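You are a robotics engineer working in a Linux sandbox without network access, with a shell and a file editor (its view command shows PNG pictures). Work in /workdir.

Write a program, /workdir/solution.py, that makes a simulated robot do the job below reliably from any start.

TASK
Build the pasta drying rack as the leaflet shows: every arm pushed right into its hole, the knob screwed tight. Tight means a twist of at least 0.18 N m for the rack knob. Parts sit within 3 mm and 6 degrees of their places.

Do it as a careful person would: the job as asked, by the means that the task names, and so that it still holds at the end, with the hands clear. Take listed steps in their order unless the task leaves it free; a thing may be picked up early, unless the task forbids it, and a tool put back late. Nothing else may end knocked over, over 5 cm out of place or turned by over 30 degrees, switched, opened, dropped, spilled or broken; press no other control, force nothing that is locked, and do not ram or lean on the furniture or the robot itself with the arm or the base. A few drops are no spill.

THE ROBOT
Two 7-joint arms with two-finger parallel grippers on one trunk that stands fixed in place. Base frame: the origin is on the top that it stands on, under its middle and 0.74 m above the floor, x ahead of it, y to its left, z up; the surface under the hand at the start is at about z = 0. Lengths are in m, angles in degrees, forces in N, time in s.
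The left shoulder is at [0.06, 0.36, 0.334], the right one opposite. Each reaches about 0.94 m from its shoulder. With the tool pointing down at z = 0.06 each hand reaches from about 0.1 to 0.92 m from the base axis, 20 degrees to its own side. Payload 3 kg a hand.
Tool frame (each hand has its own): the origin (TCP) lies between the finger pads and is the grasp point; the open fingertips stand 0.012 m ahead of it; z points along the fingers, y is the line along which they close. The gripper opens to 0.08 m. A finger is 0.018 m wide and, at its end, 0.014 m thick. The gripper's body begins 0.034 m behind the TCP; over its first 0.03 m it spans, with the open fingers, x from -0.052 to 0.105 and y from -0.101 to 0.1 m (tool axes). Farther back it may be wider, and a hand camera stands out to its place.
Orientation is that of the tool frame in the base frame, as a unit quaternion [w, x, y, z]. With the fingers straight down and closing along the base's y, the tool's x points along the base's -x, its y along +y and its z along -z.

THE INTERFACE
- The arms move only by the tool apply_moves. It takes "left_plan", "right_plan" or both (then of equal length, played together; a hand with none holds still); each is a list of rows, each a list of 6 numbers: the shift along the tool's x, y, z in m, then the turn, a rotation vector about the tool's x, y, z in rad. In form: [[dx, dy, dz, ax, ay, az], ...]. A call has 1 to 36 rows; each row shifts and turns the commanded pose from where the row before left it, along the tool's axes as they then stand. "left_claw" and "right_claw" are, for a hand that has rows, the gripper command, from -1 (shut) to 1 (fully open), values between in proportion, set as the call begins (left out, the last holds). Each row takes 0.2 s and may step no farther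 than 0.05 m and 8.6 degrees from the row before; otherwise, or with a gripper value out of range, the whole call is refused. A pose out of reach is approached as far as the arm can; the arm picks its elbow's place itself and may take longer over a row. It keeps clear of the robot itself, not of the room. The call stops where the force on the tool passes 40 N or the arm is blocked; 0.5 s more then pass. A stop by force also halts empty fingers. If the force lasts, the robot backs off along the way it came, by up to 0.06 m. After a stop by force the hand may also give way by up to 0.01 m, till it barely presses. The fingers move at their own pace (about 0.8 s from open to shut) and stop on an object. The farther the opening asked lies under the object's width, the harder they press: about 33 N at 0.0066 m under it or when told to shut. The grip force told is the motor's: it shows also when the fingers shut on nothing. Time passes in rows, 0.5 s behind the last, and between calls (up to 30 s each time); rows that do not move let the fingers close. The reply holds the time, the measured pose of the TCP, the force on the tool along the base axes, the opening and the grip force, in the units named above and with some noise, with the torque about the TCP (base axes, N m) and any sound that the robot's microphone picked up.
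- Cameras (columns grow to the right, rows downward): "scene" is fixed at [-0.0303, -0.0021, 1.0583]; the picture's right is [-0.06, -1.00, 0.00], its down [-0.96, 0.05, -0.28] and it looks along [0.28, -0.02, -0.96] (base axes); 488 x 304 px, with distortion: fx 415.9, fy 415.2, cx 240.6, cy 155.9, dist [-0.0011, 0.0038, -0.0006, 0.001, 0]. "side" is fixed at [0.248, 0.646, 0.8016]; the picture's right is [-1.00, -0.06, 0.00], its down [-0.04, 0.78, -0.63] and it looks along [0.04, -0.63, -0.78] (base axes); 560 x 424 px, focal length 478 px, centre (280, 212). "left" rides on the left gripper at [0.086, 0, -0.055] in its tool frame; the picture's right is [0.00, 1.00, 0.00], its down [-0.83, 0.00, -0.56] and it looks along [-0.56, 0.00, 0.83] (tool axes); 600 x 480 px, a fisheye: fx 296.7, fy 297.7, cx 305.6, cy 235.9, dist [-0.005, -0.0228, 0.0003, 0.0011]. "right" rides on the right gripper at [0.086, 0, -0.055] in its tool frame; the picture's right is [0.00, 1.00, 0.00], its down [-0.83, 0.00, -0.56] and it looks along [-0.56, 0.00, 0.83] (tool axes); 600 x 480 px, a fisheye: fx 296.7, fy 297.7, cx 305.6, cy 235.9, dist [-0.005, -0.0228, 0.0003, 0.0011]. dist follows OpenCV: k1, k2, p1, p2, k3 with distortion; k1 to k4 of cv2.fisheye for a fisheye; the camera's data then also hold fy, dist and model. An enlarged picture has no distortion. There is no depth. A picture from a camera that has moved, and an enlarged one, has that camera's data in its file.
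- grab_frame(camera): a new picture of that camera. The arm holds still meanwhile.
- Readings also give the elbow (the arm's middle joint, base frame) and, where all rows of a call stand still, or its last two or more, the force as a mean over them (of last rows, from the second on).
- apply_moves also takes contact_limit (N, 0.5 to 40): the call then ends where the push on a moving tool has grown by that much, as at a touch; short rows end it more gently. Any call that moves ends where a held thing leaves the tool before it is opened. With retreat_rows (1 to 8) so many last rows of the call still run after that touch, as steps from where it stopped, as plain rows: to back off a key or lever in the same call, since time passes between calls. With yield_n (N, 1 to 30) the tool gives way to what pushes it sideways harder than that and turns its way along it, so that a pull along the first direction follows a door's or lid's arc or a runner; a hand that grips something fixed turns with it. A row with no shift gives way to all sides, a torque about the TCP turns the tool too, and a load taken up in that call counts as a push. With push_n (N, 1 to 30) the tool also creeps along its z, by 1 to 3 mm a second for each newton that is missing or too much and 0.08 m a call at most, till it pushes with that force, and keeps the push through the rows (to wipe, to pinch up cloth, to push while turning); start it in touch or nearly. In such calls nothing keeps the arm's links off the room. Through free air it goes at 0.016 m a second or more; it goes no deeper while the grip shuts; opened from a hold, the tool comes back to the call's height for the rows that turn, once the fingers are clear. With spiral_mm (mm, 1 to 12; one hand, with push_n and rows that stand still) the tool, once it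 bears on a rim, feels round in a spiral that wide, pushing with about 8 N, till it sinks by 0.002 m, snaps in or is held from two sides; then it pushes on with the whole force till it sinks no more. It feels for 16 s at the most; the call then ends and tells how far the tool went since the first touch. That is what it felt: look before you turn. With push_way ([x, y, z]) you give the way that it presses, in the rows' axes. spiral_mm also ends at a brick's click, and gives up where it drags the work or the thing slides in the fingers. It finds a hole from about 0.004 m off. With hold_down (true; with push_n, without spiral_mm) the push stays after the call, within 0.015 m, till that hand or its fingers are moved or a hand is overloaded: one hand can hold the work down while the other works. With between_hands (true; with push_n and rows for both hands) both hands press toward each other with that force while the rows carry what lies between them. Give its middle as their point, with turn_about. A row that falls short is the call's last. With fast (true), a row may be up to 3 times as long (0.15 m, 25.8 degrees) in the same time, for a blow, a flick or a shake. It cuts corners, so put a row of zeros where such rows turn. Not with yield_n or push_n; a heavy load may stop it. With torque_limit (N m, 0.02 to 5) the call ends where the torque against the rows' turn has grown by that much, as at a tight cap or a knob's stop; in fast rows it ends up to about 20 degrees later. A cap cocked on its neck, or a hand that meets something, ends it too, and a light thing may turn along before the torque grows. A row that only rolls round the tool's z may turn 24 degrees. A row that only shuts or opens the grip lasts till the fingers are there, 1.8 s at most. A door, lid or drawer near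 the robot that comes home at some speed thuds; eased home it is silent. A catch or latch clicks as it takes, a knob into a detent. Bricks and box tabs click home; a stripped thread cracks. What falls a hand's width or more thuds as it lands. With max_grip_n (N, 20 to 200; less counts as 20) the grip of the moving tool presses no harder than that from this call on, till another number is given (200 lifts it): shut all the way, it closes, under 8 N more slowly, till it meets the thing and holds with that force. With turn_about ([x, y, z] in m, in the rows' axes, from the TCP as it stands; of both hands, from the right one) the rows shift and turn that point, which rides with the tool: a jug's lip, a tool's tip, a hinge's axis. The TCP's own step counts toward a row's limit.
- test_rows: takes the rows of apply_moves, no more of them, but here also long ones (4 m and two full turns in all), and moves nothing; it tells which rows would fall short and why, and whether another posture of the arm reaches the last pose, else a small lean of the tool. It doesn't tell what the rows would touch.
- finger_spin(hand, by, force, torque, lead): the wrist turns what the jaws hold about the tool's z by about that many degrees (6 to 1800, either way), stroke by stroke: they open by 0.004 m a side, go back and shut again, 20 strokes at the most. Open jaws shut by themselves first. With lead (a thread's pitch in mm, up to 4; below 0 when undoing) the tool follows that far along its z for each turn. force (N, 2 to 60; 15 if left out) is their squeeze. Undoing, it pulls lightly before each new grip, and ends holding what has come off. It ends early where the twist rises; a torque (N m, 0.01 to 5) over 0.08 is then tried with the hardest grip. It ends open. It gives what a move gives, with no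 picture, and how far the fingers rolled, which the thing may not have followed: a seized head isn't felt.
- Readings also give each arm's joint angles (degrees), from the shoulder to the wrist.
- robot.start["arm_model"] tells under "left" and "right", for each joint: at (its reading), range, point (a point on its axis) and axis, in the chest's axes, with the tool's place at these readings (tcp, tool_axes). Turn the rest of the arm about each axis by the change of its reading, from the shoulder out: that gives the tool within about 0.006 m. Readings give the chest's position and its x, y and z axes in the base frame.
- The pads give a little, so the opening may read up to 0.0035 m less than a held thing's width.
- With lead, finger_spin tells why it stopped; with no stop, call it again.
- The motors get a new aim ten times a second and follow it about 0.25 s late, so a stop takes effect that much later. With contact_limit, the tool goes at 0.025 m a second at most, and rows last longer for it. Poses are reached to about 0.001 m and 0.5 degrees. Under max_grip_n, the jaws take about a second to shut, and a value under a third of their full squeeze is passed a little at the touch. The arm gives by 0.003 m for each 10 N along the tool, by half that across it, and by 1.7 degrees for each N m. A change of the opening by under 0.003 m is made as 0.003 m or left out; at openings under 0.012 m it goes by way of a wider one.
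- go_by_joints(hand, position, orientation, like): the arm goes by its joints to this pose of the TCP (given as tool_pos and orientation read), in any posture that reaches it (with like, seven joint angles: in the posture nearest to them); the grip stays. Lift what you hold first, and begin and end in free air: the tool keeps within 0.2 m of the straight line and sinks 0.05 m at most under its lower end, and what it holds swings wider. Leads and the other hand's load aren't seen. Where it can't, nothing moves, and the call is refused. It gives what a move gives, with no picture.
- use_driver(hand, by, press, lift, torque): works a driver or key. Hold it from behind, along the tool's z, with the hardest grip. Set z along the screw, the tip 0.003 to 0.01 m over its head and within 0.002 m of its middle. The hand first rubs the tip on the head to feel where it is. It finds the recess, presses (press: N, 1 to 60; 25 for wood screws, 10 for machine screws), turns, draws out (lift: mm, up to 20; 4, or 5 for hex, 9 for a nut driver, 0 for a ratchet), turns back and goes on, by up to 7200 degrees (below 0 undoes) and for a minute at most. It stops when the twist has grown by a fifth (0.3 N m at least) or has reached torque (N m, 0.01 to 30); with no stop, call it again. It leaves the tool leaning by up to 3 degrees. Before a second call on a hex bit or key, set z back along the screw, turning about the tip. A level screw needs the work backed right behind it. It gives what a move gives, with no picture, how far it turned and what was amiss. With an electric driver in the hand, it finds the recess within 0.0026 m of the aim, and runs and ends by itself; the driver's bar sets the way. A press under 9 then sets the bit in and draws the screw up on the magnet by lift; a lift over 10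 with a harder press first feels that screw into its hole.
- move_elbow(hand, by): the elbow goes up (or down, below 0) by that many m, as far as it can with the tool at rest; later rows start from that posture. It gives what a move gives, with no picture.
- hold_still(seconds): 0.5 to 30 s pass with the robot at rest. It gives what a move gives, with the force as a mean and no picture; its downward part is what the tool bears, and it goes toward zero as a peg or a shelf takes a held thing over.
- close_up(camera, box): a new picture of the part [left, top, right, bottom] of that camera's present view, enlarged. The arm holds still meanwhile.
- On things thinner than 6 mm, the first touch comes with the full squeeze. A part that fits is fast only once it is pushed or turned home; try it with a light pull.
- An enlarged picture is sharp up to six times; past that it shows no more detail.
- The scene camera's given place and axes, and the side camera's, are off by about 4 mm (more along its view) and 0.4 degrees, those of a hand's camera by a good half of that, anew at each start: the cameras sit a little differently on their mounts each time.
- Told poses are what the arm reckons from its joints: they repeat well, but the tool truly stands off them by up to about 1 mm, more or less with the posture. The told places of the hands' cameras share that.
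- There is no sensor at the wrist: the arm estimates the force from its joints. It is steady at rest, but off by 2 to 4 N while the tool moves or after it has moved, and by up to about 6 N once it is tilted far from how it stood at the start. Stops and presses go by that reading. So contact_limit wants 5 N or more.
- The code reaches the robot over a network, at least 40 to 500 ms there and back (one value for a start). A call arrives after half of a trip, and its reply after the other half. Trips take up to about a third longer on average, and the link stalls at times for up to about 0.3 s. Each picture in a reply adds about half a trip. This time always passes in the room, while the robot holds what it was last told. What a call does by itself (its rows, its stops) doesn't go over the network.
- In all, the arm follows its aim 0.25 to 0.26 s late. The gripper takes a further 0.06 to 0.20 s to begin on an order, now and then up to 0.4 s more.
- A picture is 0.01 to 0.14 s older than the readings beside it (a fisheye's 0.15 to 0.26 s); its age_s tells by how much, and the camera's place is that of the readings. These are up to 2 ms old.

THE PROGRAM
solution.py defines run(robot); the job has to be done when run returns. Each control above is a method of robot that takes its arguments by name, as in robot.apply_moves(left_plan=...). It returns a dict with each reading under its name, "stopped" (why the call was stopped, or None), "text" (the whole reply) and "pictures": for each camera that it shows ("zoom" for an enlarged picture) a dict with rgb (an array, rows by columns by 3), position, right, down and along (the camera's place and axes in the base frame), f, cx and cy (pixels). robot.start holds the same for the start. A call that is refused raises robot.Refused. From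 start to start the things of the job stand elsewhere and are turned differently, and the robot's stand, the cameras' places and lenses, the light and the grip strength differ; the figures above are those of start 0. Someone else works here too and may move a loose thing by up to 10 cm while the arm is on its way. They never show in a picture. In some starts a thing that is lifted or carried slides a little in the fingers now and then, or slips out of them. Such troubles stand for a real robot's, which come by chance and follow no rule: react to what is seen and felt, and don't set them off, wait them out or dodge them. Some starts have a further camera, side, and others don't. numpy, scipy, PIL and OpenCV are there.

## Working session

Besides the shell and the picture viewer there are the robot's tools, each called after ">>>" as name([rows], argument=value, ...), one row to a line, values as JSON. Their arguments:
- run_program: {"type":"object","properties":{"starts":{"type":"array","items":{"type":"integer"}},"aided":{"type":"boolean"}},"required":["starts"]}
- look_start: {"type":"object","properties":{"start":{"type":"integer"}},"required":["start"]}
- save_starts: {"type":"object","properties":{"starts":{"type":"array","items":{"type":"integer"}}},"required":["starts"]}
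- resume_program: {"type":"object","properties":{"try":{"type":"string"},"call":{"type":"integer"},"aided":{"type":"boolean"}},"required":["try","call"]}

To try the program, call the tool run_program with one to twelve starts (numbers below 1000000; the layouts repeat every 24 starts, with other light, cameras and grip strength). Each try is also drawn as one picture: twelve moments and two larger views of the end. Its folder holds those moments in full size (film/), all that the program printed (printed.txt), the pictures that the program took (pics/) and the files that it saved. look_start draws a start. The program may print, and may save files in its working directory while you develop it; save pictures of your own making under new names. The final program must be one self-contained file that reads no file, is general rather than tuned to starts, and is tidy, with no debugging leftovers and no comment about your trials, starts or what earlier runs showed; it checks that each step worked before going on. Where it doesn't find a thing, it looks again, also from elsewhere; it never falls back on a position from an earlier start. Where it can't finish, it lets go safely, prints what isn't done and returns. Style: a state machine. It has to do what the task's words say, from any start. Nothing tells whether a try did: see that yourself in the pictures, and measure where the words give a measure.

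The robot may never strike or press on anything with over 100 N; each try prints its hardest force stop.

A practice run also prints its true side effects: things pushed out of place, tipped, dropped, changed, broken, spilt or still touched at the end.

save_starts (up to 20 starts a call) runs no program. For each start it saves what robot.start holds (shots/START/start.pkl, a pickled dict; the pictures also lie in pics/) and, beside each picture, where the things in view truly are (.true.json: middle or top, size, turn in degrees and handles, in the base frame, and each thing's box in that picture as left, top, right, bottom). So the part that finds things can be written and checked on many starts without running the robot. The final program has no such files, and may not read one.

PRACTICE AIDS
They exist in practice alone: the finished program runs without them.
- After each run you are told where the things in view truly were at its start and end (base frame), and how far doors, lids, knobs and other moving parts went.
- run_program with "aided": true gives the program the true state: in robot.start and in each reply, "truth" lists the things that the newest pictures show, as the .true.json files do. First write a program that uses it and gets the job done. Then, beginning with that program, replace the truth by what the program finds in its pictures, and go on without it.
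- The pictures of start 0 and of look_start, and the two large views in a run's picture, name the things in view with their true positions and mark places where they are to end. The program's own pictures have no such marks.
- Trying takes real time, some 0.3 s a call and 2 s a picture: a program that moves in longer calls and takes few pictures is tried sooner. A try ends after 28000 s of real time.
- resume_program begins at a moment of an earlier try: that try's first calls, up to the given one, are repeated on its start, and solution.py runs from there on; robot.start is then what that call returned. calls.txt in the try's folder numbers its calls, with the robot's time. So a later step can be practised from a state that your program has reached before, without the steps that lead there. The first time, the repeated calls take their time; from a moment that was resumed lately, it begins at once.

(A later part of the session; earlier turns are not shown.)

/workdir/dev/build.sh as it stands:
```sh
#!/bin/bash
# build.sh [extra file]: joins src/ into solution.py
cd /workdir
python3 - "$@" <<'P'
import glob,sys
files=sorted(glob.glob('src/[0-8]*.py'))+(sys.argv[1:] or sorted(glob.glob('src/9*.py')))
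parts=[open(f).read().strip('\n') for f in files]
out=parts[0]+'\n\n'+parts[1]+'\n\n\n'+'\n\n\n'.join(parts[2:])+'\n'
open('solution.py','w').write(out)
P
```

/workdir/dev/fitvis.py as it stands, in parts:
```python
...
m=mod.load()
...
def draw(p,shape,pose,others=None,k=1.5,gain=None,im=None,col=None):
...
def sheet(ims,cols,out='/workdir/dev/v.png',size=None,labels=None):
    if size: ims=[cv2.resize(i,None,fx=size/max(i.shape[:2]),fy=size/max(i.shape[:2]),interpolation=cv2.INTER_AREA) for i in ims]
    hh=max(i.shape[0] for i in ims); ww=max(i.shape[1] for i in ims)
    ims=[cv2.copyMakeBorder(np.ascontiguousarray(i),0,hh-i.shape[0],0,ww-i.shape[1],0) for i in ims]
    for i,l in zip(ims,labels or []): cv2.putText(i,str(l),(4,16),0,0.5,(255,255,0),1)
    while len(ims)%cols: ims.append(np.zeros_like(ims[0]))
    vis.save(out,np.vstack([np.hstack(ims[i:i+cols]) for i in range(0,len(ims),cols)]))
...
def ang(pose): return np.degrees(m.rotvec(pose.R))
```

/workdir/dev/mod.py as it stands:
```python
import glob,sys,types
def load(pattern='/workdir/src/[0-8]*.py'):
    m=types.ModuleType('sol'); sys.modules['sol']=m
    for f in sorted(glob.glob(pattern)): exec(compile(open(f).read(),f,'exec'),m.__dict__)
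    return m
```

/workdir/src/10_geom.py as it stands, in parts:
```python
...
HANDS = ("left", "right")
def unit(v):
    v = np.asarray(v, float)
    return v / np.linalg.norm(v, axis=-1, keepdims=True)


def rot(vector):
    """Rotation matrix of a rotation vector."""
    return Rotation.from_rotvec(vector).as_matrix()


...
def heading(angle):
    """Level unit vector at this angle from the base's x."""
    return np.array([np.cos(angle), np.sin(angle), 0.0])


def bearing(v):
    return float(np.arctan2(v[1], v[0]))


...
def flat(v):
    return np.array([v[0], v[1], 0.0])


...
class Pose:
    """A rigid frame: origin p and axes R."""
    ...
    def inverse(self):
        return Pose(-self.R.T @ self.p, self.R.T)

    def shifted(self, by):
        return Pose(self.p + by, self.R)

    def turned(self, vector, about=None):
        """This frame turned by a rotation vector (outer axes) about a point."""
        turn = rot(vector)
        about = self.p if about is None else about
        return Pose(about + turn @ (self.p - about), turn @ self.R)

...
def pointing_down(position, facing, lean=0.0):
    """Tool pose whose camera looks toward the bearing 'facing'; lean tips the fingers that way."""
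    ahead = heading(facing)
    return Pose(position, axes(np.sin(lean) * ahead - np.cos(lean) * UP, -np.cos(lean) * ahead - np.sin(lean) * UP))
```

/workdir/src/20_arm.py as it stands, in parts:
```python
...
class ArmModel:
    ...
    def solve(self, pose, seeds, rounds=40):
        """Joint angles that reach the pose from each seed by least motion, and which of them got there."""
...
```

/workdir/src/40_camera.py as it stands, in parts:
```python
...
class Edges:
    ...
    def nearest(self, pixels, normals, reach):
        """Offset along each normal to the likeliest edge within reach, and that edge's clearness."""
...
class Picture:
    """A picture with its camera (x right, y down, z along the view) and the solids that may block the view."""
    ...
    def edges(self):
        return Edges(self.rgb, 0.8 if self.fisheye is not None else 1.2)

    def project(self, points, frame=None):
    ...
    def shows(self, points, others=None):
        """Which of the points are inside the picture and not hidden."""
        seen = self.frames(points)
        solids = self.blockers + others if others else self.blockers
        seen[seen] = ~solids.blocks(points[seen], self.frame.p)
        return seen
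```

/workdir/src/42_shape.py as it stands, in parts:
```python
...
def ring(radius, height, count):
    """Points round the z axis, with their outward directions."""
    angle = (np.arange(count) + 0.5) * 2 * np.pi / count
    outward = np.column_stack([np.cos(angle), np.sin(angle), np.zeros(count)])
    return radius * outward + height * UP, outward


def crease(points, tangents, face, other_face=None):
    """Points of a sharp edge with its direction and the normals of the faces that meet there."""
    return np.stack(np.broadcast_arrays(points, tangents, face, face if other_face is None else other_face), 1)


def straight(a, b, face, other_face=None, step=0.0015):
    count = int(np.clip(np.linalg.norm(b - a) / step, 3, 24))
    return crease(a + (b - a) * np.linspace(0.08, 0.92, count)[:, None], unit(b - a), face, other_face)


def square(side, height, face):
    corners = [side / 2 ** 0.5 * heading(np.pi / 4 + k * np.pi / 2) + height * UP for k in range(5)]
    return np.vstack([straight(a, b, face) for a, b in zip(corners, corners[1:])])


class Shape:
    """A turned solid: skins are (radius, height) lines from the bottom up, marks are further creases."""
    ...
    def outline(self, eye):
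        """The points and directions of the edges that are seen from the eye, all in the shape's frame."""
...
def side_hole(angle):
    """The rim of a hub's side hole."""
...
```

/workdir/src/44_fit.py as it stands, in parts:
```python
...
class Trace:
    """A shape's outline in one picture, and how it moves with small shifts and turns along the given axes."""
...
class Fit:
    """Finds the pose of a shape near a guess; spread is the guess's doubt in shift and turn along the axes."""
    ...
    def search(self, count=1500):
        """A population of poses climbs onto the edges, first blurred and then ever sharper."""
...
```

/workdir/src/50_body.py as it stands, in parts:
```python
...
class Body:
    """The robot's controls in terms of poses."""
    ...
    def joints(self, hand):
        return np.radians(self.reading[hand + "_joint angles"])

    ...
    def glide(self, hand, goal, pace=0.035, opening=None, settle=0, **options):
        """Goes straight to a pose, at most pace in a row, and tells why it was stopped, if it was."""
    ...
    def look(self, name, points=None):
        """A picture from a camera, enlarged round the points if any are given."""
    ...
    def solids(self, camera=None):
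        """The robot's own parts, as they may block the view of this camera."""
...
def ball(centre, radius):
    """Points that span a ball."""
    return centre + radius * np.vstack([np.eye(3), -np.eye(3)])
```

View /workdir/dev/v.png

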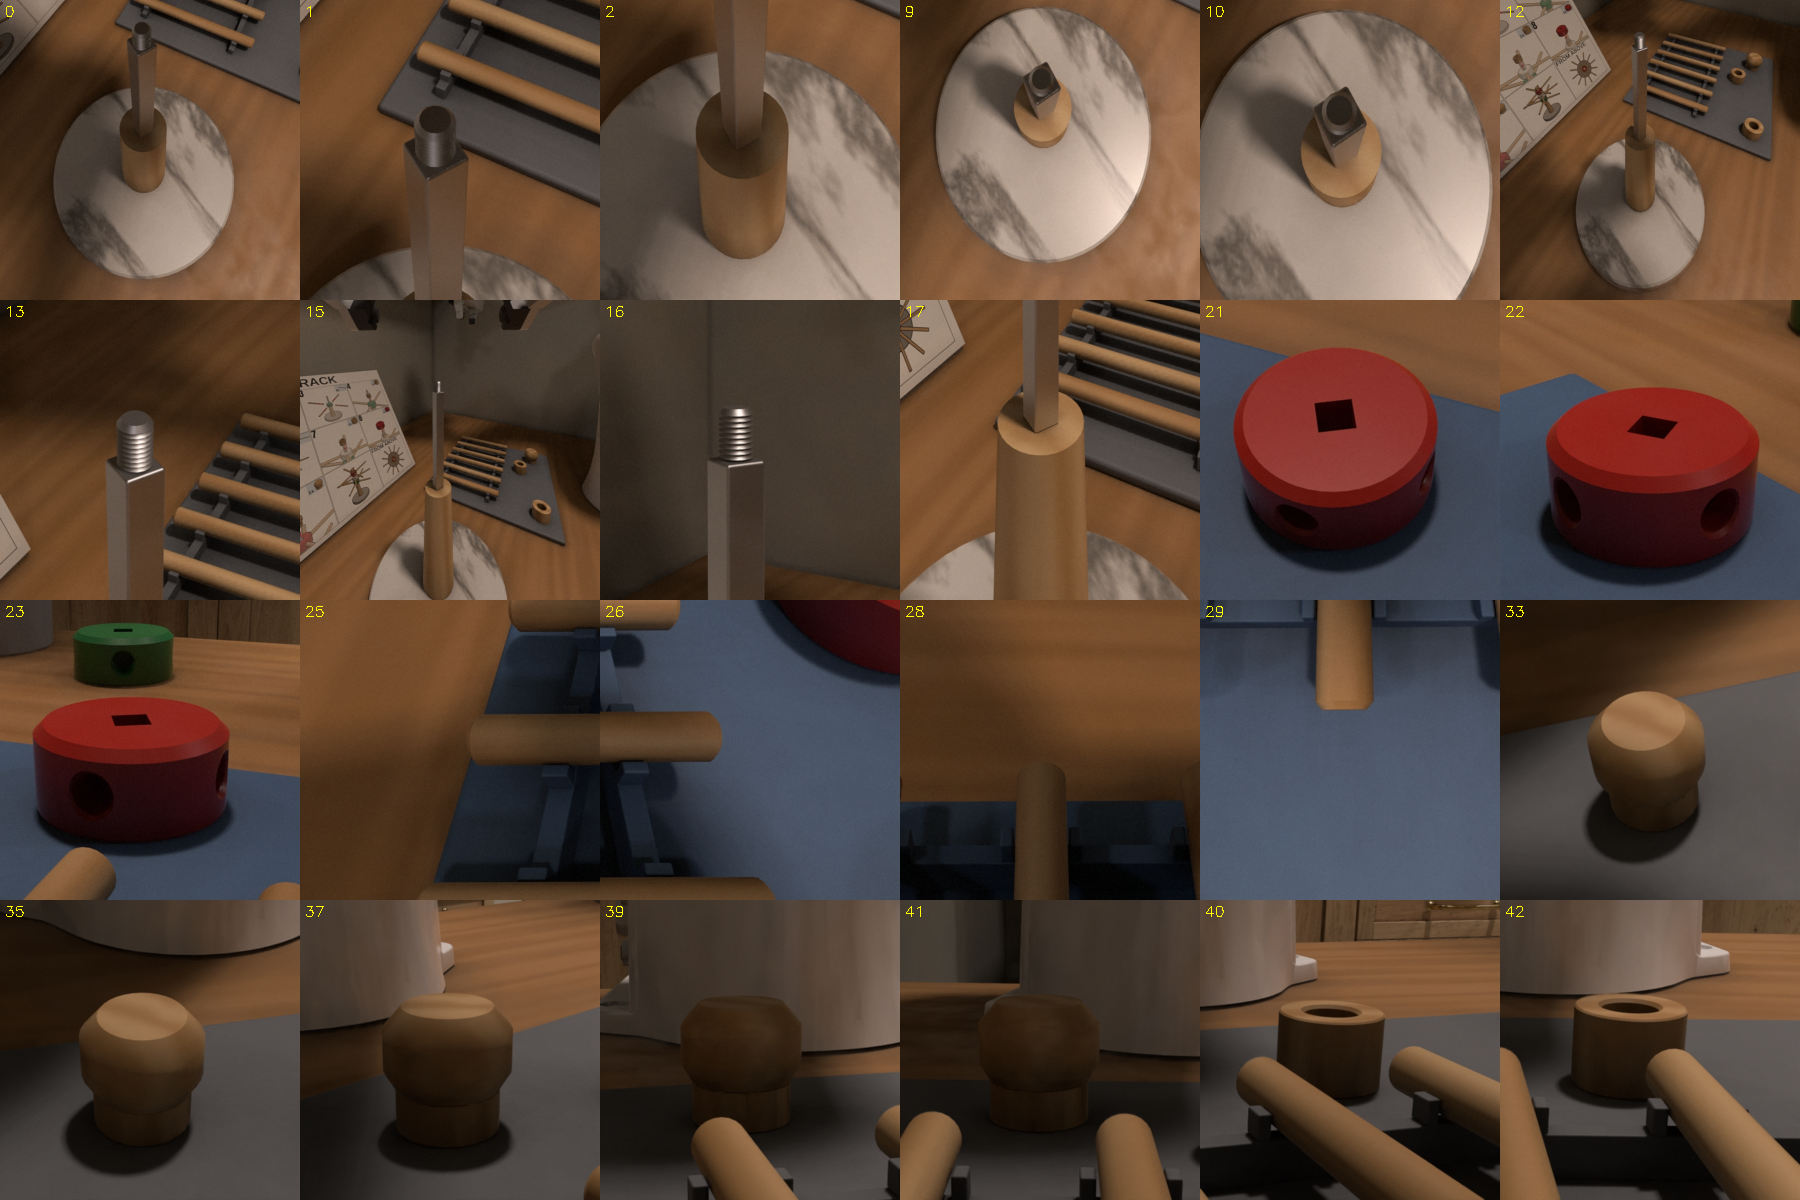

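```bash
cd /workdir && cat > dev/dims.py <<'E'
from fitvis import *
import pickle
from scipy.optimize import least_squares
from scipy.spatial import cKDTree
log=pickle.load(open('/workdir/runs/015_start5/log.pkl','rb'))
UP=m.UP; d=np.radians
D=dict(hr=.029,hb=.003,hz=.003,hh=.026,hs=.0104,hole=.0068,holez=0.,
 br=.085,bh=.022,bb=.002,c0=.019,c1=.0155,seat=.15,ps=.01,pt=.27,st=.281,sr=.004,sr2=.003,
 dr=.006,dc=.001,dl=.15,
 kn=.014,kh1=.0115,kr=.0175,kh2=.022,kr2=.0175,kh3=.03,kt=.0123,kh=.037,
 pr=.015,ph=.022,pb=.0075,pb2=.0088,pc=.0008)
fixed={'hr','hh','dl','pr','ph','br','st'}
def shapes(D):
    g=type('G',(),D); out={}
    r,h=g.hr,g.hh/2; m.HOLE_RIM=g.hole
    holes=[m.side_hole(d(60)+k*np.pi/2) for k in range(4)]
    for x in holes: x[:,0,2]+=g.holez
    out['red']=m.Shape([[(0,-h),(r,-h),(r,h-g.hz),(r-g.hb,h),(0,h)]],[m.square(g.hs,h,UP)]+holes,step=.0015)
    body=[(0,0),(g.br,0),(g.br,g.bh-g.bb),(g.br-g.bb,g.bh),(g.c0,g.bh),(g.c1,g.seat),(0.005,g.seat)]
    stud=[(g.sr,g.pt),(g.sr,g.st-0.001),(g.sr2,g.st),(0,g.st)]
    marks=[m.square(g.ps,g.pt,UP)]
    for a in np.arange(4)*np.pi/2:
        c=g.ps/2**.5*m.heading(a+np.pi/4); marks.append(m.straight(c+g.seat*UP,c+g.pt*UP,m.heading(a),m.heading(a+np.pi/2)))
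    out['stand']=m.Shape([body,stud],marks,solid=body+[(0.005,g.pt)]+stud,step=.0013)
    r,h=g.dr,g.dl/2
    out['dowel']=m.Shape([[(0,-h),(r-g.dc,-h),(r,g.dc-h),(r,h-g.dc),(r-g.dc,h),(0,h)]],step=.0007)
    out['knob']=m.Shape([[(0,0),(g.kn,0),(g.kn,g.kh1),(g.kr,g.kh2),(g.kr2,g.kh3),(g.kt,g.kh),(0,g.kh)]],step=.0013)
    r,h=g.pr,g.ph/2
    bs=[m.crease(p,np.cross(UP,o),UP) for p,o in [m.ring(g.pb2,h,40),m.ring(g.pb,h-(g.pb2-g.pb),40)]]
    out['spacer']=m.Shape([[(0,-h),(r,-h),(r,h-g.pc),(r-g.pc,h),(0,h)]],bs,step=.0013)
    return out
P0={'stand':m.Pose((.334,-.051,0),m.rot(d(-120)*UP)),'red':m.Pose((.245,.203,.021),m.rot(d(28)*UP)),'dowel':m.Pose((.39,.26,.024),m.rot([0,np.pi/2,0])),'knob':m.Pose((.24,-.41,.008)),'spacer':m.Pose((.262,-.35,.019))}
def pose6(x): return m.Pose(x[:3],m.rot(x[3:]))
names=list(P0); free=[k for k in D if k not in fixed]
x=np.zeros(12+4*len(names)+len(free)+3*len(log))
views=[i for i in range(len(log)) if i not in (30,31,32)]
stations={}
for i,l in enumerate(log): stations.setdefault(tuple(l[3]),len(stations))
x=np.zeros(12+4*len(names)+len(free)+3*len(stations))
def unpack(x):
    C={'left':pose6(x[:6]),'right':pose6(x[6:12])}
    P={n:P0[n].turned(x[15+4*k]*UP).shifted(x[12+4*k:15+4*k]) for k,n in enumerate(names)}
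    o=12+4*len(names); DD=dict(D)
    for k,n in enumerate(free): DD[n]=D[n]+x[o+k]
    return C,P,DD,x[o+len(free):].reshape(-1,3)
sig=np.array([.003,.003,.005,.005,.005,.005]*2+[.0008,.0008,.0001,.02]*3+[.01,.01,.0001,.001]+[.0008,.0008,.0001,.001]+[.002]*len(free)+[.0004]*3*len(stations))
pics={i:m.Picture(log[i][2]) for i in views}
def setcam(i,C,E): pics[i].frame=(pics[i].told*C[log[i][1]]).shifted(E[stations[tuple(log[i][3])]])
for it in range(6):
    C,P,DD,E=unpack(x); S=shapes(DD); obs={}
    for i in views:
        n=log[i][0]; setcam(i,C,E); pose=P[n]
        if it<2:
            pose=m.Fit([pics[i]],S[n],P[n],np.array([.003,.003,.003,.003,.003,.02])/(1+2*it)).search(600).pose
        t=m.Trace(pics[i],S[n],pose,np.eye(3),None); miss,clear=pics[i].edges.nearest(t.pixels,t.normals,[6,5,4,3,2,2][it])
        ok=clear>0.5; obs[i]=(t.pixels[ok]+miss[ok,None]*t.normals[ok],t.pixels[ok],t.normals[ok],pose.inverse()(t.points[ok]))
    def model(x):
        C,P,DD,E=unpack(x); S=shapes(DD); out=[]
        for i in views:
            n=log[i][0]; setcam(i,C,E); pts,tg=S[n].outline(P[n].inverse()(pics[i].frame.p))
            e,_,nr,loc=obs[i]; j=cKDTree(pts).query(loc)[1]
            a=pics[i].project(P[n](pts[j])); b=pics[i].project(P[n](pts[j]+1e-5*tg[j])); nn=m.unit((b-a)[:,::-1]*(1,-1)); nn*=np.sign((nn*nr).sum(1))[:,None]
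            out.append(((e-a)*nn).sum(1))
        return np.concatenate(out)
    for k in range(2):
        r=model(x); J=np.stack([np.clip((model(x+1e-6*np.eye(len(x))[j])-r)/1e-6,-3e4,3e4) for j in range(len(x))],1); st=np.zeros(len(x))
        for _ in range(8):
            w=1/(1+((r+J@st)/[3,2,1.5,1,1,1][it])**2)/2
            st=np.linalg.solve(J.T@(J*w[:,None])+np.diag(sig**-2),-J.T@(w*r)-x/sig**2)
        x+=st
    print(it,len(r),np.median(abs(r)),flush=True)
C,P,DD,E=unpack(x); S=shapes(DD)
print('cam',x[:3],np.degrees(x[3:6]),x[6:9],np.degrees(x[9:12]))
for n in names: print(n,P[n].p,ang(P[n]))
print({k:round(float(v)*1000,2) for k,v in DD.items()}); print((E*1000).round(1).tolist())
sel=[0,1,10,16,17,22,23,26,29,33,37,36]
for i in views: setcam(i,C,E)
sheet([draw(pics[i],S[log[i][0]],P[log[i][0]],k=1,gain=.7)[::-1,::-1] for i in sel],4,size=480,labels=sel)
E
time ./py dev/dims.py
```

```text
0 8664 0.6444470363299524
1 8849 0.4548722414239001
2 8961 0.44485490414130324
3 8806 0.4137855551144092
4 8471 0.38066273605894496
5 8496 0.37661508344053096
cam [-0.0005  0.0012 -0.0085] [-0.095  -0.1071  0.2407] [-0.0004 -0.0003 -0.0054] [-0.1157 -0.1535  0.0299]
stand [ 0.3342 -0.0503 -0.    ] [  -0.       -0.     -121.0468]
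red [0.2439 0.203  0.0211] [ 0.      0.     28.0757]
dowel [0.3894 0.2603 0.024 ] [-0.007 90.     0.007]
knob [ 0.2388 -0.4117  0.008 ] [ 0.      0.     -0.0003]
spacer [ 0.2625 -0.3513  0.019 ] [ 0.      0.     -0.0002]
{'hr': 29.0, 'hb': 2.89, 'hz': 3.14, 'hh': 26.0, 'hs': 10.63, 'hole': 7.05, 'holez': -0.26, 'br': 85.0, 'bh': 19.07, 'bb': 0.2, 'c0': 19.87, 'c1': 15.95, 'seat': 150.56, 'ps': 9.65, 'pt': 269.2, 'st': 281.0, 'sr': 3.99, 'sr2': 2.93, 'dr': 5.99, 'dc': 1.44, 'dl': 150.0, 'kn': 13.91, 'kh1': 11.84, 'kr': 16.85, 'kh2': 16.98, 'kr2': 17.0, 'kh3': 28.04, 'kt': 12.0, 'kh': 34.26, 'pr': 15.0, 'ph': 22.0, 'pb': 7.58, 'pb2': 8.58, 'pc': 0.51}
[[0.1, -0.4, 0.0], [0.2, -0.1, 0.1], [-0.1, -0.2, 0.0], [0.1, -0.2, -0.2], [-0.3, -0.2, -0.2], [-0.3, 0.1, 0.4], [0.4, 0.8, 0.7], [-0.4, -0.1, -0.7], [0.2, 0.4, 0.0], [0.4, -0.2, -0.4], [0.2, 0.0, -0.2], [-0.0, -0.1, -0.3], [0.0, 0.0, 0.0], [-0.2, 0.0, -0.2], [0.3, 0.0, 0.2], [-0.6, -0.2, -0.2], [0.4, 0.2, 0.2], [0.0, 0.3, -0.0]]
real	0m40.731s
user	0m39.791s
sys	0m1.046s
```

View /workdir/dev/v.png

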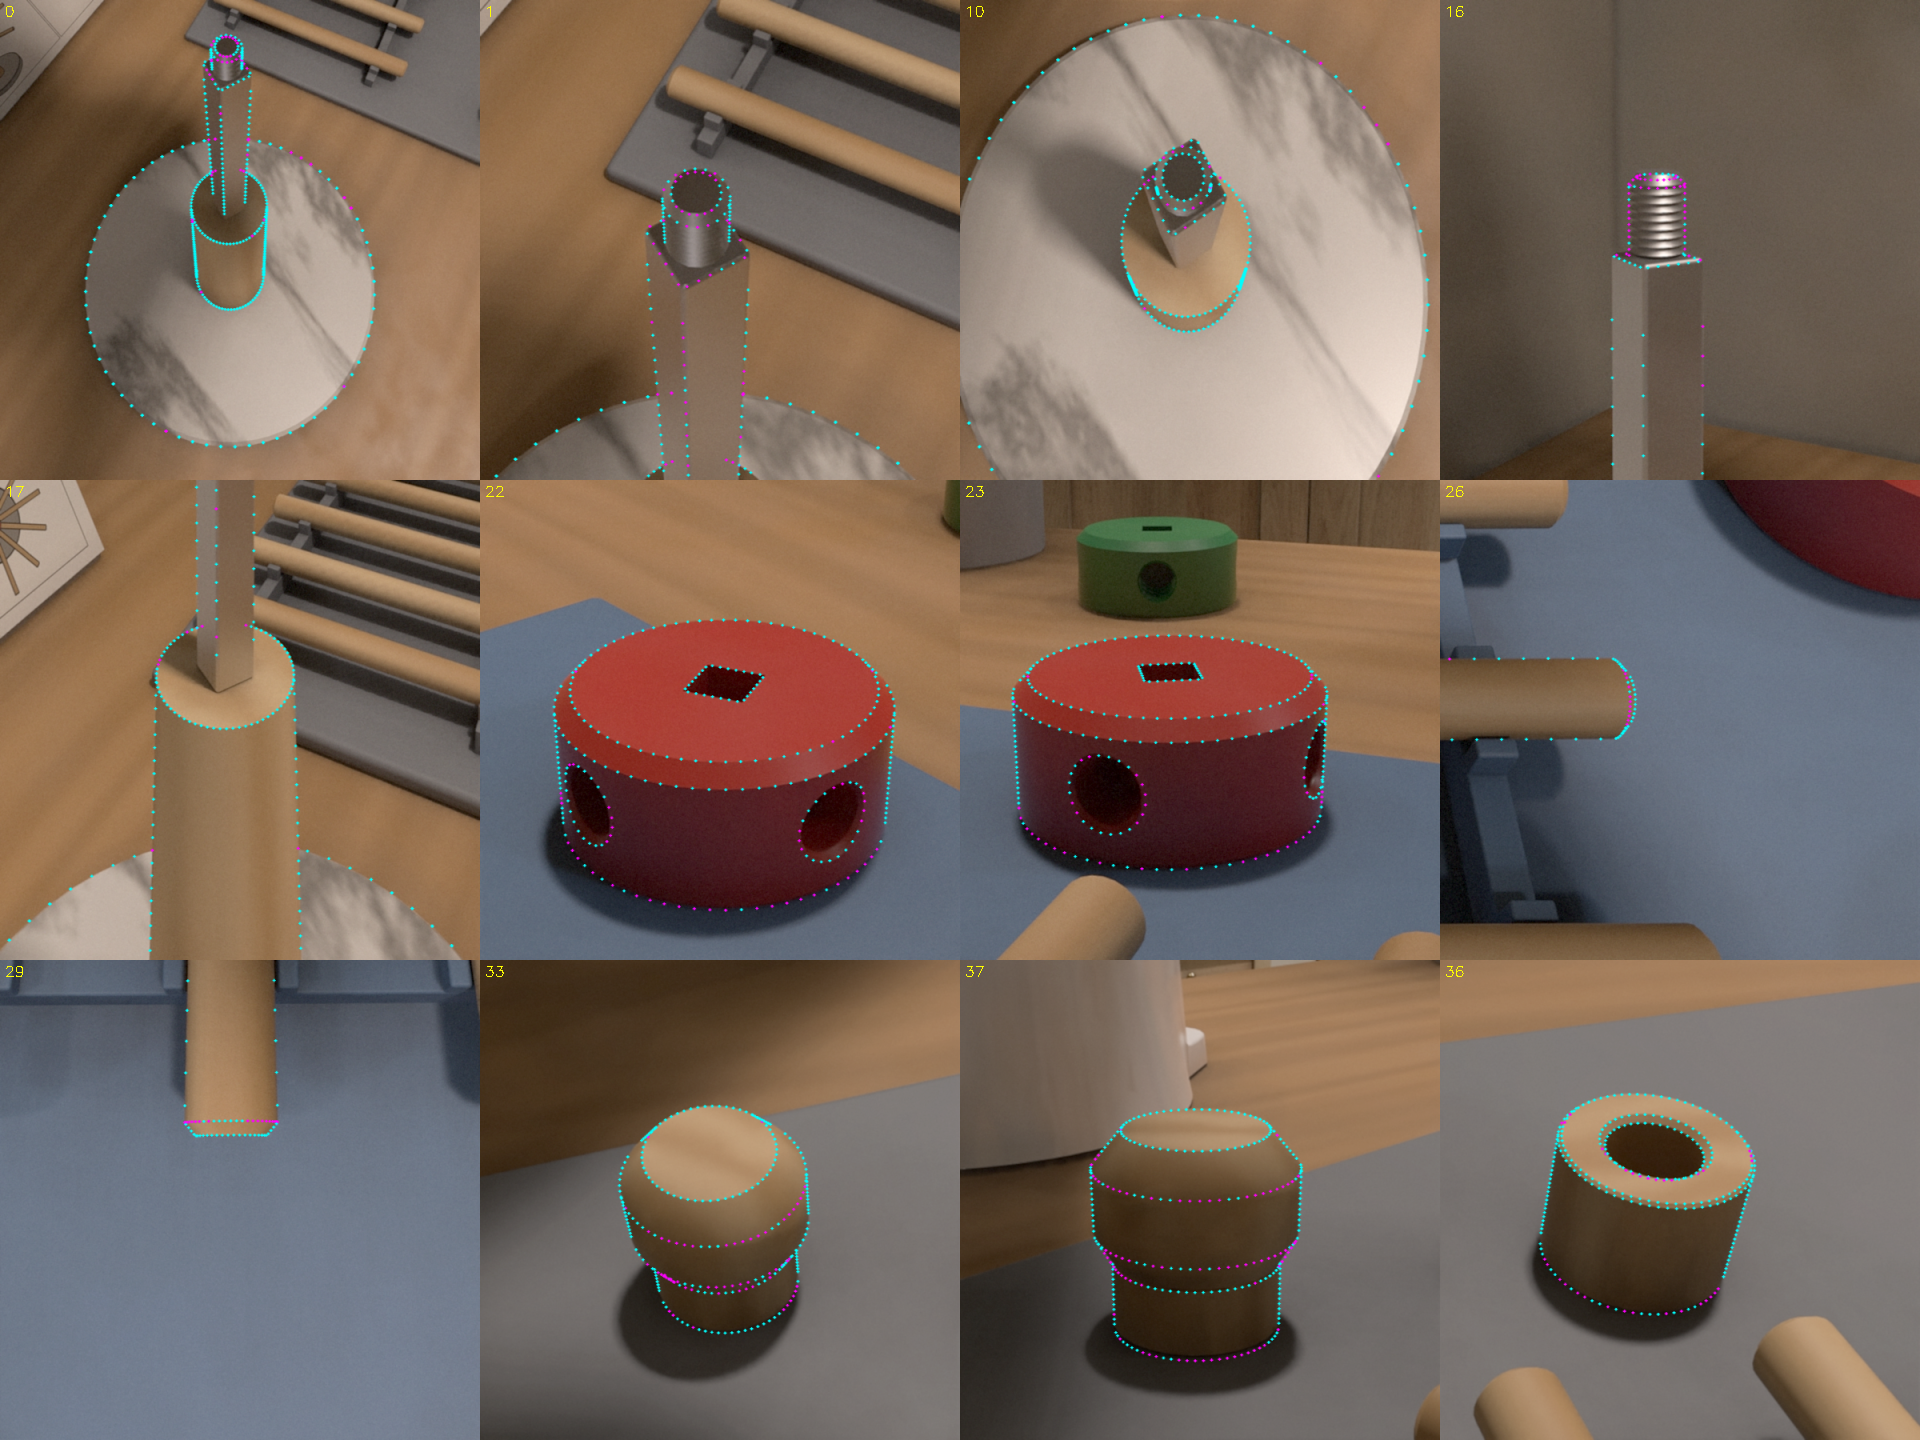

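```bash
cd /workdir && cat > src/05_const.py <<'E'
# Sizes of the kit's parts, in m.
BASE_RADIUS, BASE_HEIGHT, SEAT_HEIGHT = 0.085, 0.0195, 0.15
POST_SIDE, POST_TOP, STUD_TOP, STUD_PITCH = 0.0097, 0.2692, 0.281, 0.00125
HUB_RADIUS, HUB_HEIGHT, HUB_SQUARE, HOLE_RIM, HOLE_DEPTH = 0.029, 0.026, 0.0106, 0.0071, 0.018
SPACER_RADIUS, SPACER_HEIGHT, SPACER_BORE = 0.015, 0.022, 0.0075
DOWEL_RADIUS, DOWEL_LENGTH = 0.006, 0.15
KNOB_RADIUS, KNOB_HEIGHT = 0.017, 0.034

SAFE_HEIGHT = 0.36
E
cat > src/42_shape.py <<'E'
# ---------------------------------------------------------------- shapes


def ring(radius, height, count):
    """Points round the z axis, with their outward directions."""
    angle = (np.arange(count) + 0.5) * 2 * np.pi / count
    outward = np.column_stack([np.cos(angle), np.sin(angle), np.zeros(count)])
    return radius * outward + height * UP, outward


def crease(points, tangents, face, other_face=None):
    """Points of an edge with its direction and the normals of the faces that meet there."""
    return np.stack(np.broadcast_arrays(points, tangents, face, face if other_face is None else other_face), 1)


def straight(a, b, face, other_face=None):
    count = int(np.clip(np.linalg.norm(b - a) / 0.0012, 3, 24))
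    return crease(a + (b - a) * np.linspace(0.1, 0.9, count)[:, None], unit(b - a), face, other_face)


def square(side, height, face):
    corners = [side / 2 ** 0.5 * heading(np.pi / 4 + k * np.pi / 2) + height * UP for k in range(5)]
    return np.vstack([straight(a, b, face) for a, b in zip(corners, corners[1:])])


class Shape:
    """A turned solid. Skins are lines of (radius, height) from the bottom up, and marks are further edges.

    Corners at the heights in 'rounded' show only where they bound the view.
    """

    def __init__(self, skins, marks=(), rounded=(), solid=None, step=0.003):
        self.solid = np.array(solid or skins[0], float)
        self.radius = self.solid[:, 0].max()
        self.bottom, self.top = self.solid[0, 1], self.solid[-1, 1]
        creases, sharp, sides = list(marks), [np.ones(len(mark), bool) for mark in marks], []
        for skin in map(np.array, skins):
            spans = np.diff(skin, axis=0)
            normals = unit(spans[:, ::-1] * (1, -1))
            for (radius, height), a, b in zip(skin[1:], normals, normals[1:]):
                points, out = ring(radius, height, int(np.clip(2 * np.pi * radius / step, 24, 72)))
                creases.append(crease(points, np.cross(UP, out), a[0] * out + a[1] * UP, b[0] * out + b[1] * UP))
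                sharp.append(np.full(len(points), height not in rounded))
            for start, span, normal in zip(skin, spans, normals):
                count = int(np.clip(np.linalg.norm(span) / step * 1.5, 1, 40))
                if normal[0] > 0.1:
                    sides += [(*(start + span * (k + 0.5) / count), *normal) for k in range(count)]
        self.creases, self.sharp, self.sides = np.vstack(creases), np.concatenate(sharp), np.array(sides)

    def outline(self, eye):
        """The points and directions of the edges that are seen from the eye, all in the shape's frame."""
        points, tangents, faces = self.creases[:, 0], self.creases[:, 1], self.creases[:, 2:]
        facing = np.einsum("nkj,nj->nk", faces, unit(eye - points)) > 0.08
        shown = facing.any(1) & (self.sharp | ~facing.all(1))
        points, tangents = [points[shown]], [tangents[shown]]
        radius, height, out, up = self.sides.T
        cosine = (out * radius + up * (height - eye[2])) / (out * np.hypot(eye[0], eye[1]) + 1e-12)
        radius, height, out, up, cosine = np.array([radius, height, out, up, cosine])[:, np.abs(cosine) < 0.98, None]
        for side in (-1, 1):
            angle = bearing(eye) + side * np.arccos(cosine)
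            outward = np.hstack([np.cos(angle), np.sin(angle), 0 * angle])
            points.append(radius * outward + height * UP)
            tangents.append(out * UP - up * outward)
        points, tangents = np.vstack(points), np.vstack(tangents)
        way = unit(eye - points)
        ray = points[:, None] + way[:, None] * np.geomspace(0.002, self.top - self.bottom, 24)[:, None]
        bulk = np.interp(ray[..., 2], self.solid[:, 1], self.solid[:, 0], left=0, right=0)
        free = (np.hypot(ray[..., 0], ray[..., 1]) >= bulk - 0.0004).all(1) & (np.abs((way * tangents).sum(1)) < 0.97)
        return points[free], tangents[free]


def side_hole(angle):
    """The rim of a hub's side hole."""
    across, height, _ = ring(HOLE_RIM, 0, 28)[0].T
    depth = np.sqrt(HUB_RADIUS ** 2 - across ** 2)
    turn = rot(angle * UP).T
    points = np.column_stack([depth, across, height]) @ turn
    tangents = unit(np.column_stack([across * height / depth, -height, across])) @ turn
    return crease(points, tangents, unit(points * (1, 1, 0)))


def hub_shape(twist=None, square_hole=True):
    """A hub, with its square hole along the axes and its side holes at a twist to it; without a twist, plain."""
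    r, h, marks = HUB_RADIUS, HUB_HEIGHT / 2, []
    if twist is not None:
        marks = [side_hole(twist + k * np.pi / 2) for k in range(4)] + [square(HUB_SQUARE, h, UP)] * square_hole
    return Shape([[(0, -h), (r, -h), (r, h - 0.003), (r - 0.003, h), (0, h)]], marks)


def stand_shape(post=True):
    body = [(0, 0), (BASE_RADIUS, 0), (BASE_RADIUS, BASE_HEIGHT), (0.02, BASE_HEIGHT),
            (0.016, SEAT_HEIGHT), (0.005, SEAT_HEIGHT)]
    stud = [(0.004, POST_TOP), (0.004, STUD_TOP - 0.001), (0.003, STUD_TOP), (0, STUD_TOP)]
    marks = [square(POST_SIDE, POST_TOP, UP)]
    for angle in np.arange(4) * np.pi / 2:
        corner = POST_SIDE / 2 ** 0.5 * heading(angle + np.pi / 4)
        marks.append(straight(corner + SEAT_HEIGHT * UP, corner + POST_TOP * UP,
                              heading(angle), heading(angle + np.pi / 2)))
    return Shape([body, stud], marks * post, [STUD_TOP - 0.001], body + [(0.005, POST_TOP)] + stud)


def spacer_shape():
    r, h, b = SPACER_RADIUS, SPACER_HEIGHT / 2, SPACER_BORE
    bores = [crease(points, np.cross(UP, out), side * UP) for side in (-1, 1)
             for points, out in (ring(b + 0.001, side * h, 24), ring(b, side * (h - 0.001), 24))]
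    return Shape([[(0, -h), (r, -h), (r, h), (0, h)]], bores, step=0.002)


def dowel_shape():
    r, h, bevel = DOWEL_RADIUS, DOWEL_LENGTH / 2, 0.0015
    skin = [(0, -h), (r - bevel, -h), (r, bevel - h), (r, h - bevel), (r - bevel, h), (0, h)]
    return Shape([skin], rounded=[bevel - h, h - bevel])


def knob_shape():
    r, h = KNOB_RADIUS, KNOB_HEIGHT / 2
    skin = [(0, -h), (0.014, -h), (0.014, -0.005), (r, 0), (r, 0.011), (0.012, h), (0, h)]
    return Shape([skin], rounded=[0, 0.011], step=0.002)
E
cat > dev/t_survey.py <<'E'
def run(robot):
    import pickle
    b = Body(robot); d = np.radians; log = []
    def keep(kind, h, p, extra=None):
        log.append(dict(kind=kind, cam=h, data={k: v for k, v in p.data.items() if k != 'rgb'}, png=cv2.imencode('.png', p.rgb)[1], reading={k: v for k, v in b.reading.items() if k not in ('pictures', 'truth')}, extra=extra))
    S = [t for t in robot.start['truth'] if t['name'] == 'pasta rack stand']
    S = flat(S[0]['centre']) if S else np.array([0.3, -0.1, 0])
    side = dict(left=1, right=-1)
    ready = {h: pointing_down((0.38, side[h] * 0.36, 0.42), 0) for h in HANDS}
    for h in HANDS:
        p = b.pose(h); b.glide(h, p.shifted(max(0, 0.35 - p.p[2]) * UP)); b.glide(h, ready[h], settle=2)
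    cells = [np.array([x, y, 0.02]) for x in (0.1, 0.3, 0.5) for y in np.arange(-0.7, 0.6, 0.2)]
    offs = np.array([(x, y, 0) for x in np.linspace(-0.08, 0.08, 5) for y in np.linspace(-0.08, 0.08, 5)])
    unseen = np.ones((len(cells), 25), bool)
    def tiles(h):
        f = b.look(h); keep('fish', h, f)
        for i, c in enumerate(cells):
            pts = c + offs
            good = f.shows(pts) & (unit(f.frame.p - pts)[:, 2] > np.cos(d(36)))
            if (good & unseen[i]).sum() >= 3:
                keep('tile', h, b.look(h, c + offs * 2.1), c); unseen[i] &= ~good
    keep('scene', 'scene', b.look('scene'))
    for h in HANDS: tiles(h)
    for h in HANDS:
        f0 = bearing(S - b.arms[h].shoulder)
        for k, df in enumerate((0, -75, 75) if h == 'right' else (0, 75, -75)):
            print(h, b.glide(h, pointing_down(S + 0.36 * UP, f0 + d(df)), settle=3), np.degrees(b.joints(h)).round())
            keep('cal', h, b.look(h, np.vstack([ball(S + 0.02 * UP, 0.1), ball(S + 0.28 * UP, 0.015)])))
        print(h, b.glide(h, pointing_down((0.28, side[h] * 0.13, 0.42), -side[h] * d(140)), settle=2), np.degrees(b.joints(h)).round())
        tiles(h)
        b.glide(h, ready[h])
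    print(unseen.sum(1).reshape(3, -1))
    pickle.dump(dict(log=log, start={k: v for k, v in robot.start.items()}), open('log.pkl', 'wb'))
E
dev/build.sh dev/t_survey.py
```

```text
(no output)
```

>>> run_program(starts=[0,14], aided=true)

```text
start 0: the program ran to its end; ended at 58 s after 52 calls; force stops 0; side effects: none; picture: runs/016_start0/film.png
truly, at the start (base frame, m): pasta rack stand middle [0.226, -0.043, 0.141], turned 176.0 degrees; green rack hub middle [0.029, 0.1, 0.013], turned -106.0 degrees; rack arm middle [0.34, 0.34, 0.024], turned 0.0 degrees; rack arm middle [0.334, -0.232, 0.024], turned 1.0 degrees; rack arm middle [0.34, 0.3, 0.024], turned 0.0 degrees; rack arm middle [0.334, -0.272, 0.024], turned 1.0 degrees; rack spacer middle [0.215, -0.2, 0.019], turned -124.0 degrees; white rack hub middle [0.198, 0.33, 0.021], turned -60.0 degrees; rack arm middle [0.34, 0.26, 0.024], turned 0.0 degrees; rack arm middle [0.335, -0.312, 0.024], turned 1.0 degrees; rack arm middle [0.34, 0.22, 0.024], turned 0.0 degrees; rack arm middle [0.335, -0.352, 0.024], turned 1.0 degrees; rack spacer middle [0.303, -0.169, 0.011], turned 6.0 degrees; red rack hub middle [0.198, 0.24, 0.021], turned -30.0 degrees; rack arm middle [0.34, 0.18, 0.024], turned 0.0 degrees; rack arm middle [0.336, -0.392, 0.024], turned 1.0 degrees
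truly, at the end (base frame, m): pasta rack stand middle [0.226, -0.043, 0.141], turned 176.0 degrees; green rack hub middle [0.029, 0.1, 0.013], turned -106.0 degrees; rack arm middle [0.34, 0.34, 0.024], turned 0.0 degrees; rack arm middle [0.334, -0.232, 0.024], turned 1.0 degrees; rack arm middle [0.34, 0.3, 0.024], turned 0.0 degrees; rack arm middle [0.334, -0.272, 0.024], turned 1.0 degrees; rack spacer middle [0.215, -0.2, 0.019], turned -124.0 degrees; white rack hub middle [0.198, 0.33, 0.021], turned -60.0 degrees; rack arm middle [0.34, 0.26, 0.024], turned 0.0 degrees; rack arm middle [0.335, -0.312, 0.024], turned 1.0 degrees; rack arm middle [0.34, 0.22, 0.024], turned 0.0 degrees; rack arm middle [0.335, -0.352, 0.024], turned 1.0 degrees; rack spacer middle [0.303, -0.169, 0.011], turned 6.0 degrees; red rack hub middle [0.198, 0.24, 0.021], turned -30.0 degrees; rack arm middle [0.34, 0.18, 0.024], turned 0.0 degrees; rack arm middle [0.336, -0.392, 0.024], turned 1.0 degrees
left None [ 36. -24.  29. 136.  12.  66. -10.]
left None [ 22. -28.  41. 136.  19.  67.  59.]
left None [ 48. -21.  18. 136.   7.  65. -81.]
left None [ 43. -44.   3. 145.   2.  79. -96.]
right None [ 45. -37.  15. 148.  10.  68.  -8.]
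right None [ 30. -41.  28. 148.  19.  70.  58.]
right None [ 61. -35.   1. 148.   1.  68. -75.]
right None [ 58. -45.  -8. 145.  -6.  80. -87.]
[[25 22 10  3  3 10 22]
 [15  0  0  0  0  0  0]
 [22  2  0  5  3  0  2]]

start 14: the program ran to its end; ended at 48 s after 52 calls; force stops 0; side effects: none; picture: runs/016_start14/film.png
truly, at the start (base frame, m): pasta rack stand middle [0.246, -0.269, 0.141], turned -80.0 degrees; green rack hub middle [0.124, -0.077, 0.013], turned -40.0 degrees; rack arm middle [0.39, 0.14, 0.024], turned 0.0 degrees; rack arm middle [0.399, -0.427, 0.024], turned -2.0 degrees; rack arm middle [0.39, 0.1, 0.024], turned 0.0 degrees; rack arm middle [0.397, -0.467, 0.024], turned -2.0 degrees; rack spacer middle [0.276, -0.515, 0.019], turned 179.0 degrees; white rack hub middle [0.248, 0.13, 0.021], turned -60.0 degrees; rack arm middle [0.39, 0.06, 0.024], turned 0.0 degrees; rack arm middle [0.396, -0.507, 0.024], turned -2.0 degrees; rack arm middle [0.39, 0.02, 0.024], turned 0.0 degrees; rack arm middle [0.394, -0.547, 0.024], turned -2.0 degrees; rack spacer middle [0.227, -0.516, 0.019], turned 26.0 degrees; red rack hub middle [0.113, 0.105, 0.013], turned -137.0 degrees; rack arm middle [0.39, -0.02, 0.024], turned 0.0 degrees; rack arm middle [0.393, -0.587, 0.024], turned -2.0 degrees
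truly, at the end (base frame, m): pasta rack stand middle [0.246, -0.269, 0.141], turned -80.0 degrees; green rack hub middle [0.124, -0.077, 0.013], turned -40.0 degrees; rack arm middle [0.39, 0.14, 0.024], turned 0.0 degrees; rack arm middle [0.399, -0.427, 0.024], turned -2.0 degrees; rack arm middle [0.39, 0.1, 0.024], turned 0.0 degrees; rack arm middle [0.397, -0.467, 0.024], turned -2.0 degrees; rack spacer middle [0.276, -0.515, 0.019], turned 179.0 degrees; white rack hub middle [0.248, 0.13, 0.021], turned -60.0 degrees; rack arm middle [0.39, 0.06, 0.024], turned 0.0 degrees; rack arm middle [0.396, -0.507, 0.024], turned -2.0 degrees; rack arm middle [0.39, 0.02, 0.024], turned 0.0 degrees; rack arm middle [0.394, -0.547, 0.024], turned -2.0 degrees; rack spacer middle [0.227, -0.516, 0.019], turned 26.0 degrees; red rack hub middle [0.113, 0.105, 0.013], turned -137.0 degrees; rack arm middle [0.39, -0.02, 0.024], turned 0.0 degrees; rack arm middle [0.393, -0.587, 0.024], turned -2.0 degrees
left None [ 49.   8.  22. 104.  -3.  69.   7.]
left None [ 49.   8.  22. 104.  -3.  69.   8.]
left None [ 49.   8.  22. 104.  -3.  69.   8.]
left None [ 52. -45.  -4. 146.  -3.  79. -90.]
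right None [ 27. -70.  -1. 165.  -1.  85.   1.]
right None [  5. -73.  15. 165.  15.  88.  58.]
right None [ 50. -74. -17. 165. -16.  88. -55.]
right None [ 73. -48. -20. 145. -15.  82. -78.]
[[25 22 10  4  3 10 22]
 [15  0  0  0  0  0  0]
 [22  2  0  5  3  0  2]]
```

```bash
cd /workdir; du -sh runs/016* runs/017*; df -h . | tail -1
```

```text
43M	runs/016_start0
41M	runs/016_start14
/dev/vda        252G  1.7G   80G   3% /du: cannot access 'runs/017*': No such file or directory
```

```bash
cd /workdir && cat > dev/svy.py <<'E'
from fitvis import *
import pickle,glob,types
def load(s):
    f=sorted(glob.glob(f'/workdir/runs/*_start{s}/log.pkl'))
    f=[x for x in f if int(x.split('/')[3][:3]) in SURVEY][-1]
    D=pickle.load(open(f,'rb')); b=m.Body(types.SimpleNamespace(start=D['start'])); out=[]
    for l in D['log']:
        b.reading=l['reading']; data=dict(l['data'],rgb=cv2.imdecode(l['png'],1))
        p=m.Picture(data,None,b.solids(l['cam'])); p.kind=l['kind']; p.cam=l['cam']; p.cell=l['extra']; p.reading=l['reading']; out.append(p)
    return b,out
SURVEY=(16,17,18,19)
E
cat > /tmp/t4.py <<'E'
from svy import *
b,P=load(14)
print([(i,p.kind,p.cam,p.cell) for i,p in enumerate(P)])
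sheet([p.rgb[::-1,::-1] for p in P],8,size=245,labels=range(99))
E
./py /tmp/t4.py | cut -c1-1500
```

```text
[(0, 'scene', 'scene', None), (1, 'fish', 'left', None), (2, 'tile', 'left', array([0.1 , 0.1 , 0.02])), (3, 'tile', 'left', array([0.3 , 0.1 , 0.02])), (4, 'tile', 'left', array([0.3 , 0.3 , 0.02])), (5, 'tile', 'left', array([0.3 , 0.5 , 0.02])), (6, 'tile', 'left', array([0.5 , 0.1 , 0.02])), (7, 'tile', 'left', array([0.5 , 0.3 , 0.02])), (8, 'tile', 'left', array([0.5 , 0.5 , 0.02])), (9, 'fish', 'right', None), (10, 'tile', 'right', array([ 0.1 , -0.1 ,  0.02])), (11, 'tile', 'right', array([ 0.3 , -0.7 ,  0.02])), (12, 'tile', 'right', array([ 0.3 , -0.5 ,  0.02])), (13, 'tile', 'right', array([ 0.3 , -0.3 ,  0.02])), (14, 'tile', 'right', array([ 0.3 , -0.1 ,  0.02])), (15, 'tile', 'right', array([ 0.5 , -0.7 ,  0.02])), (16, 'tile', 'right', array([ 0.5 , -0.5 ,  0.02])), (17, 'tile', 'right', array([ 0.5 , -0.3 ,  0.02])), (18, 'tile', 'right', array([ 0.5 , -0.1 ,  0.02])), (19, 'cal', 'left', None), (20, 'cal', 'left', None), (21, 'cal', 'left', None), (22, 'fish', 'left', None), (23, 'tile', 'left', array([ 0.1 , -0.1 ,  0.02])), (24, 'tile', 'left', array([0.1 , 0.1 , 0.02])), (25, 'tile', 'left', array([0.1 , 0.3 , 0.02])), (26, 'tile', 'left', array([0.1 , 0.5 , 0.02])), (27, 'tile', 'left', array([ 0.3 , -0.1 ,  0.02])), (28, 'tile', 'left', array([0.3 , 0.1 , 0.02])), (29, 'tile', 'left', array([ 0.5 , -0.1 ,  0.02])), (30, 'tile', 'left', array([0.5 , 0.1 , 0.02])), (31, 'cal', 'right', None), (32, 'cal', 'right', None), (33, 'cal', 'right', None), (34, 'fi
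```

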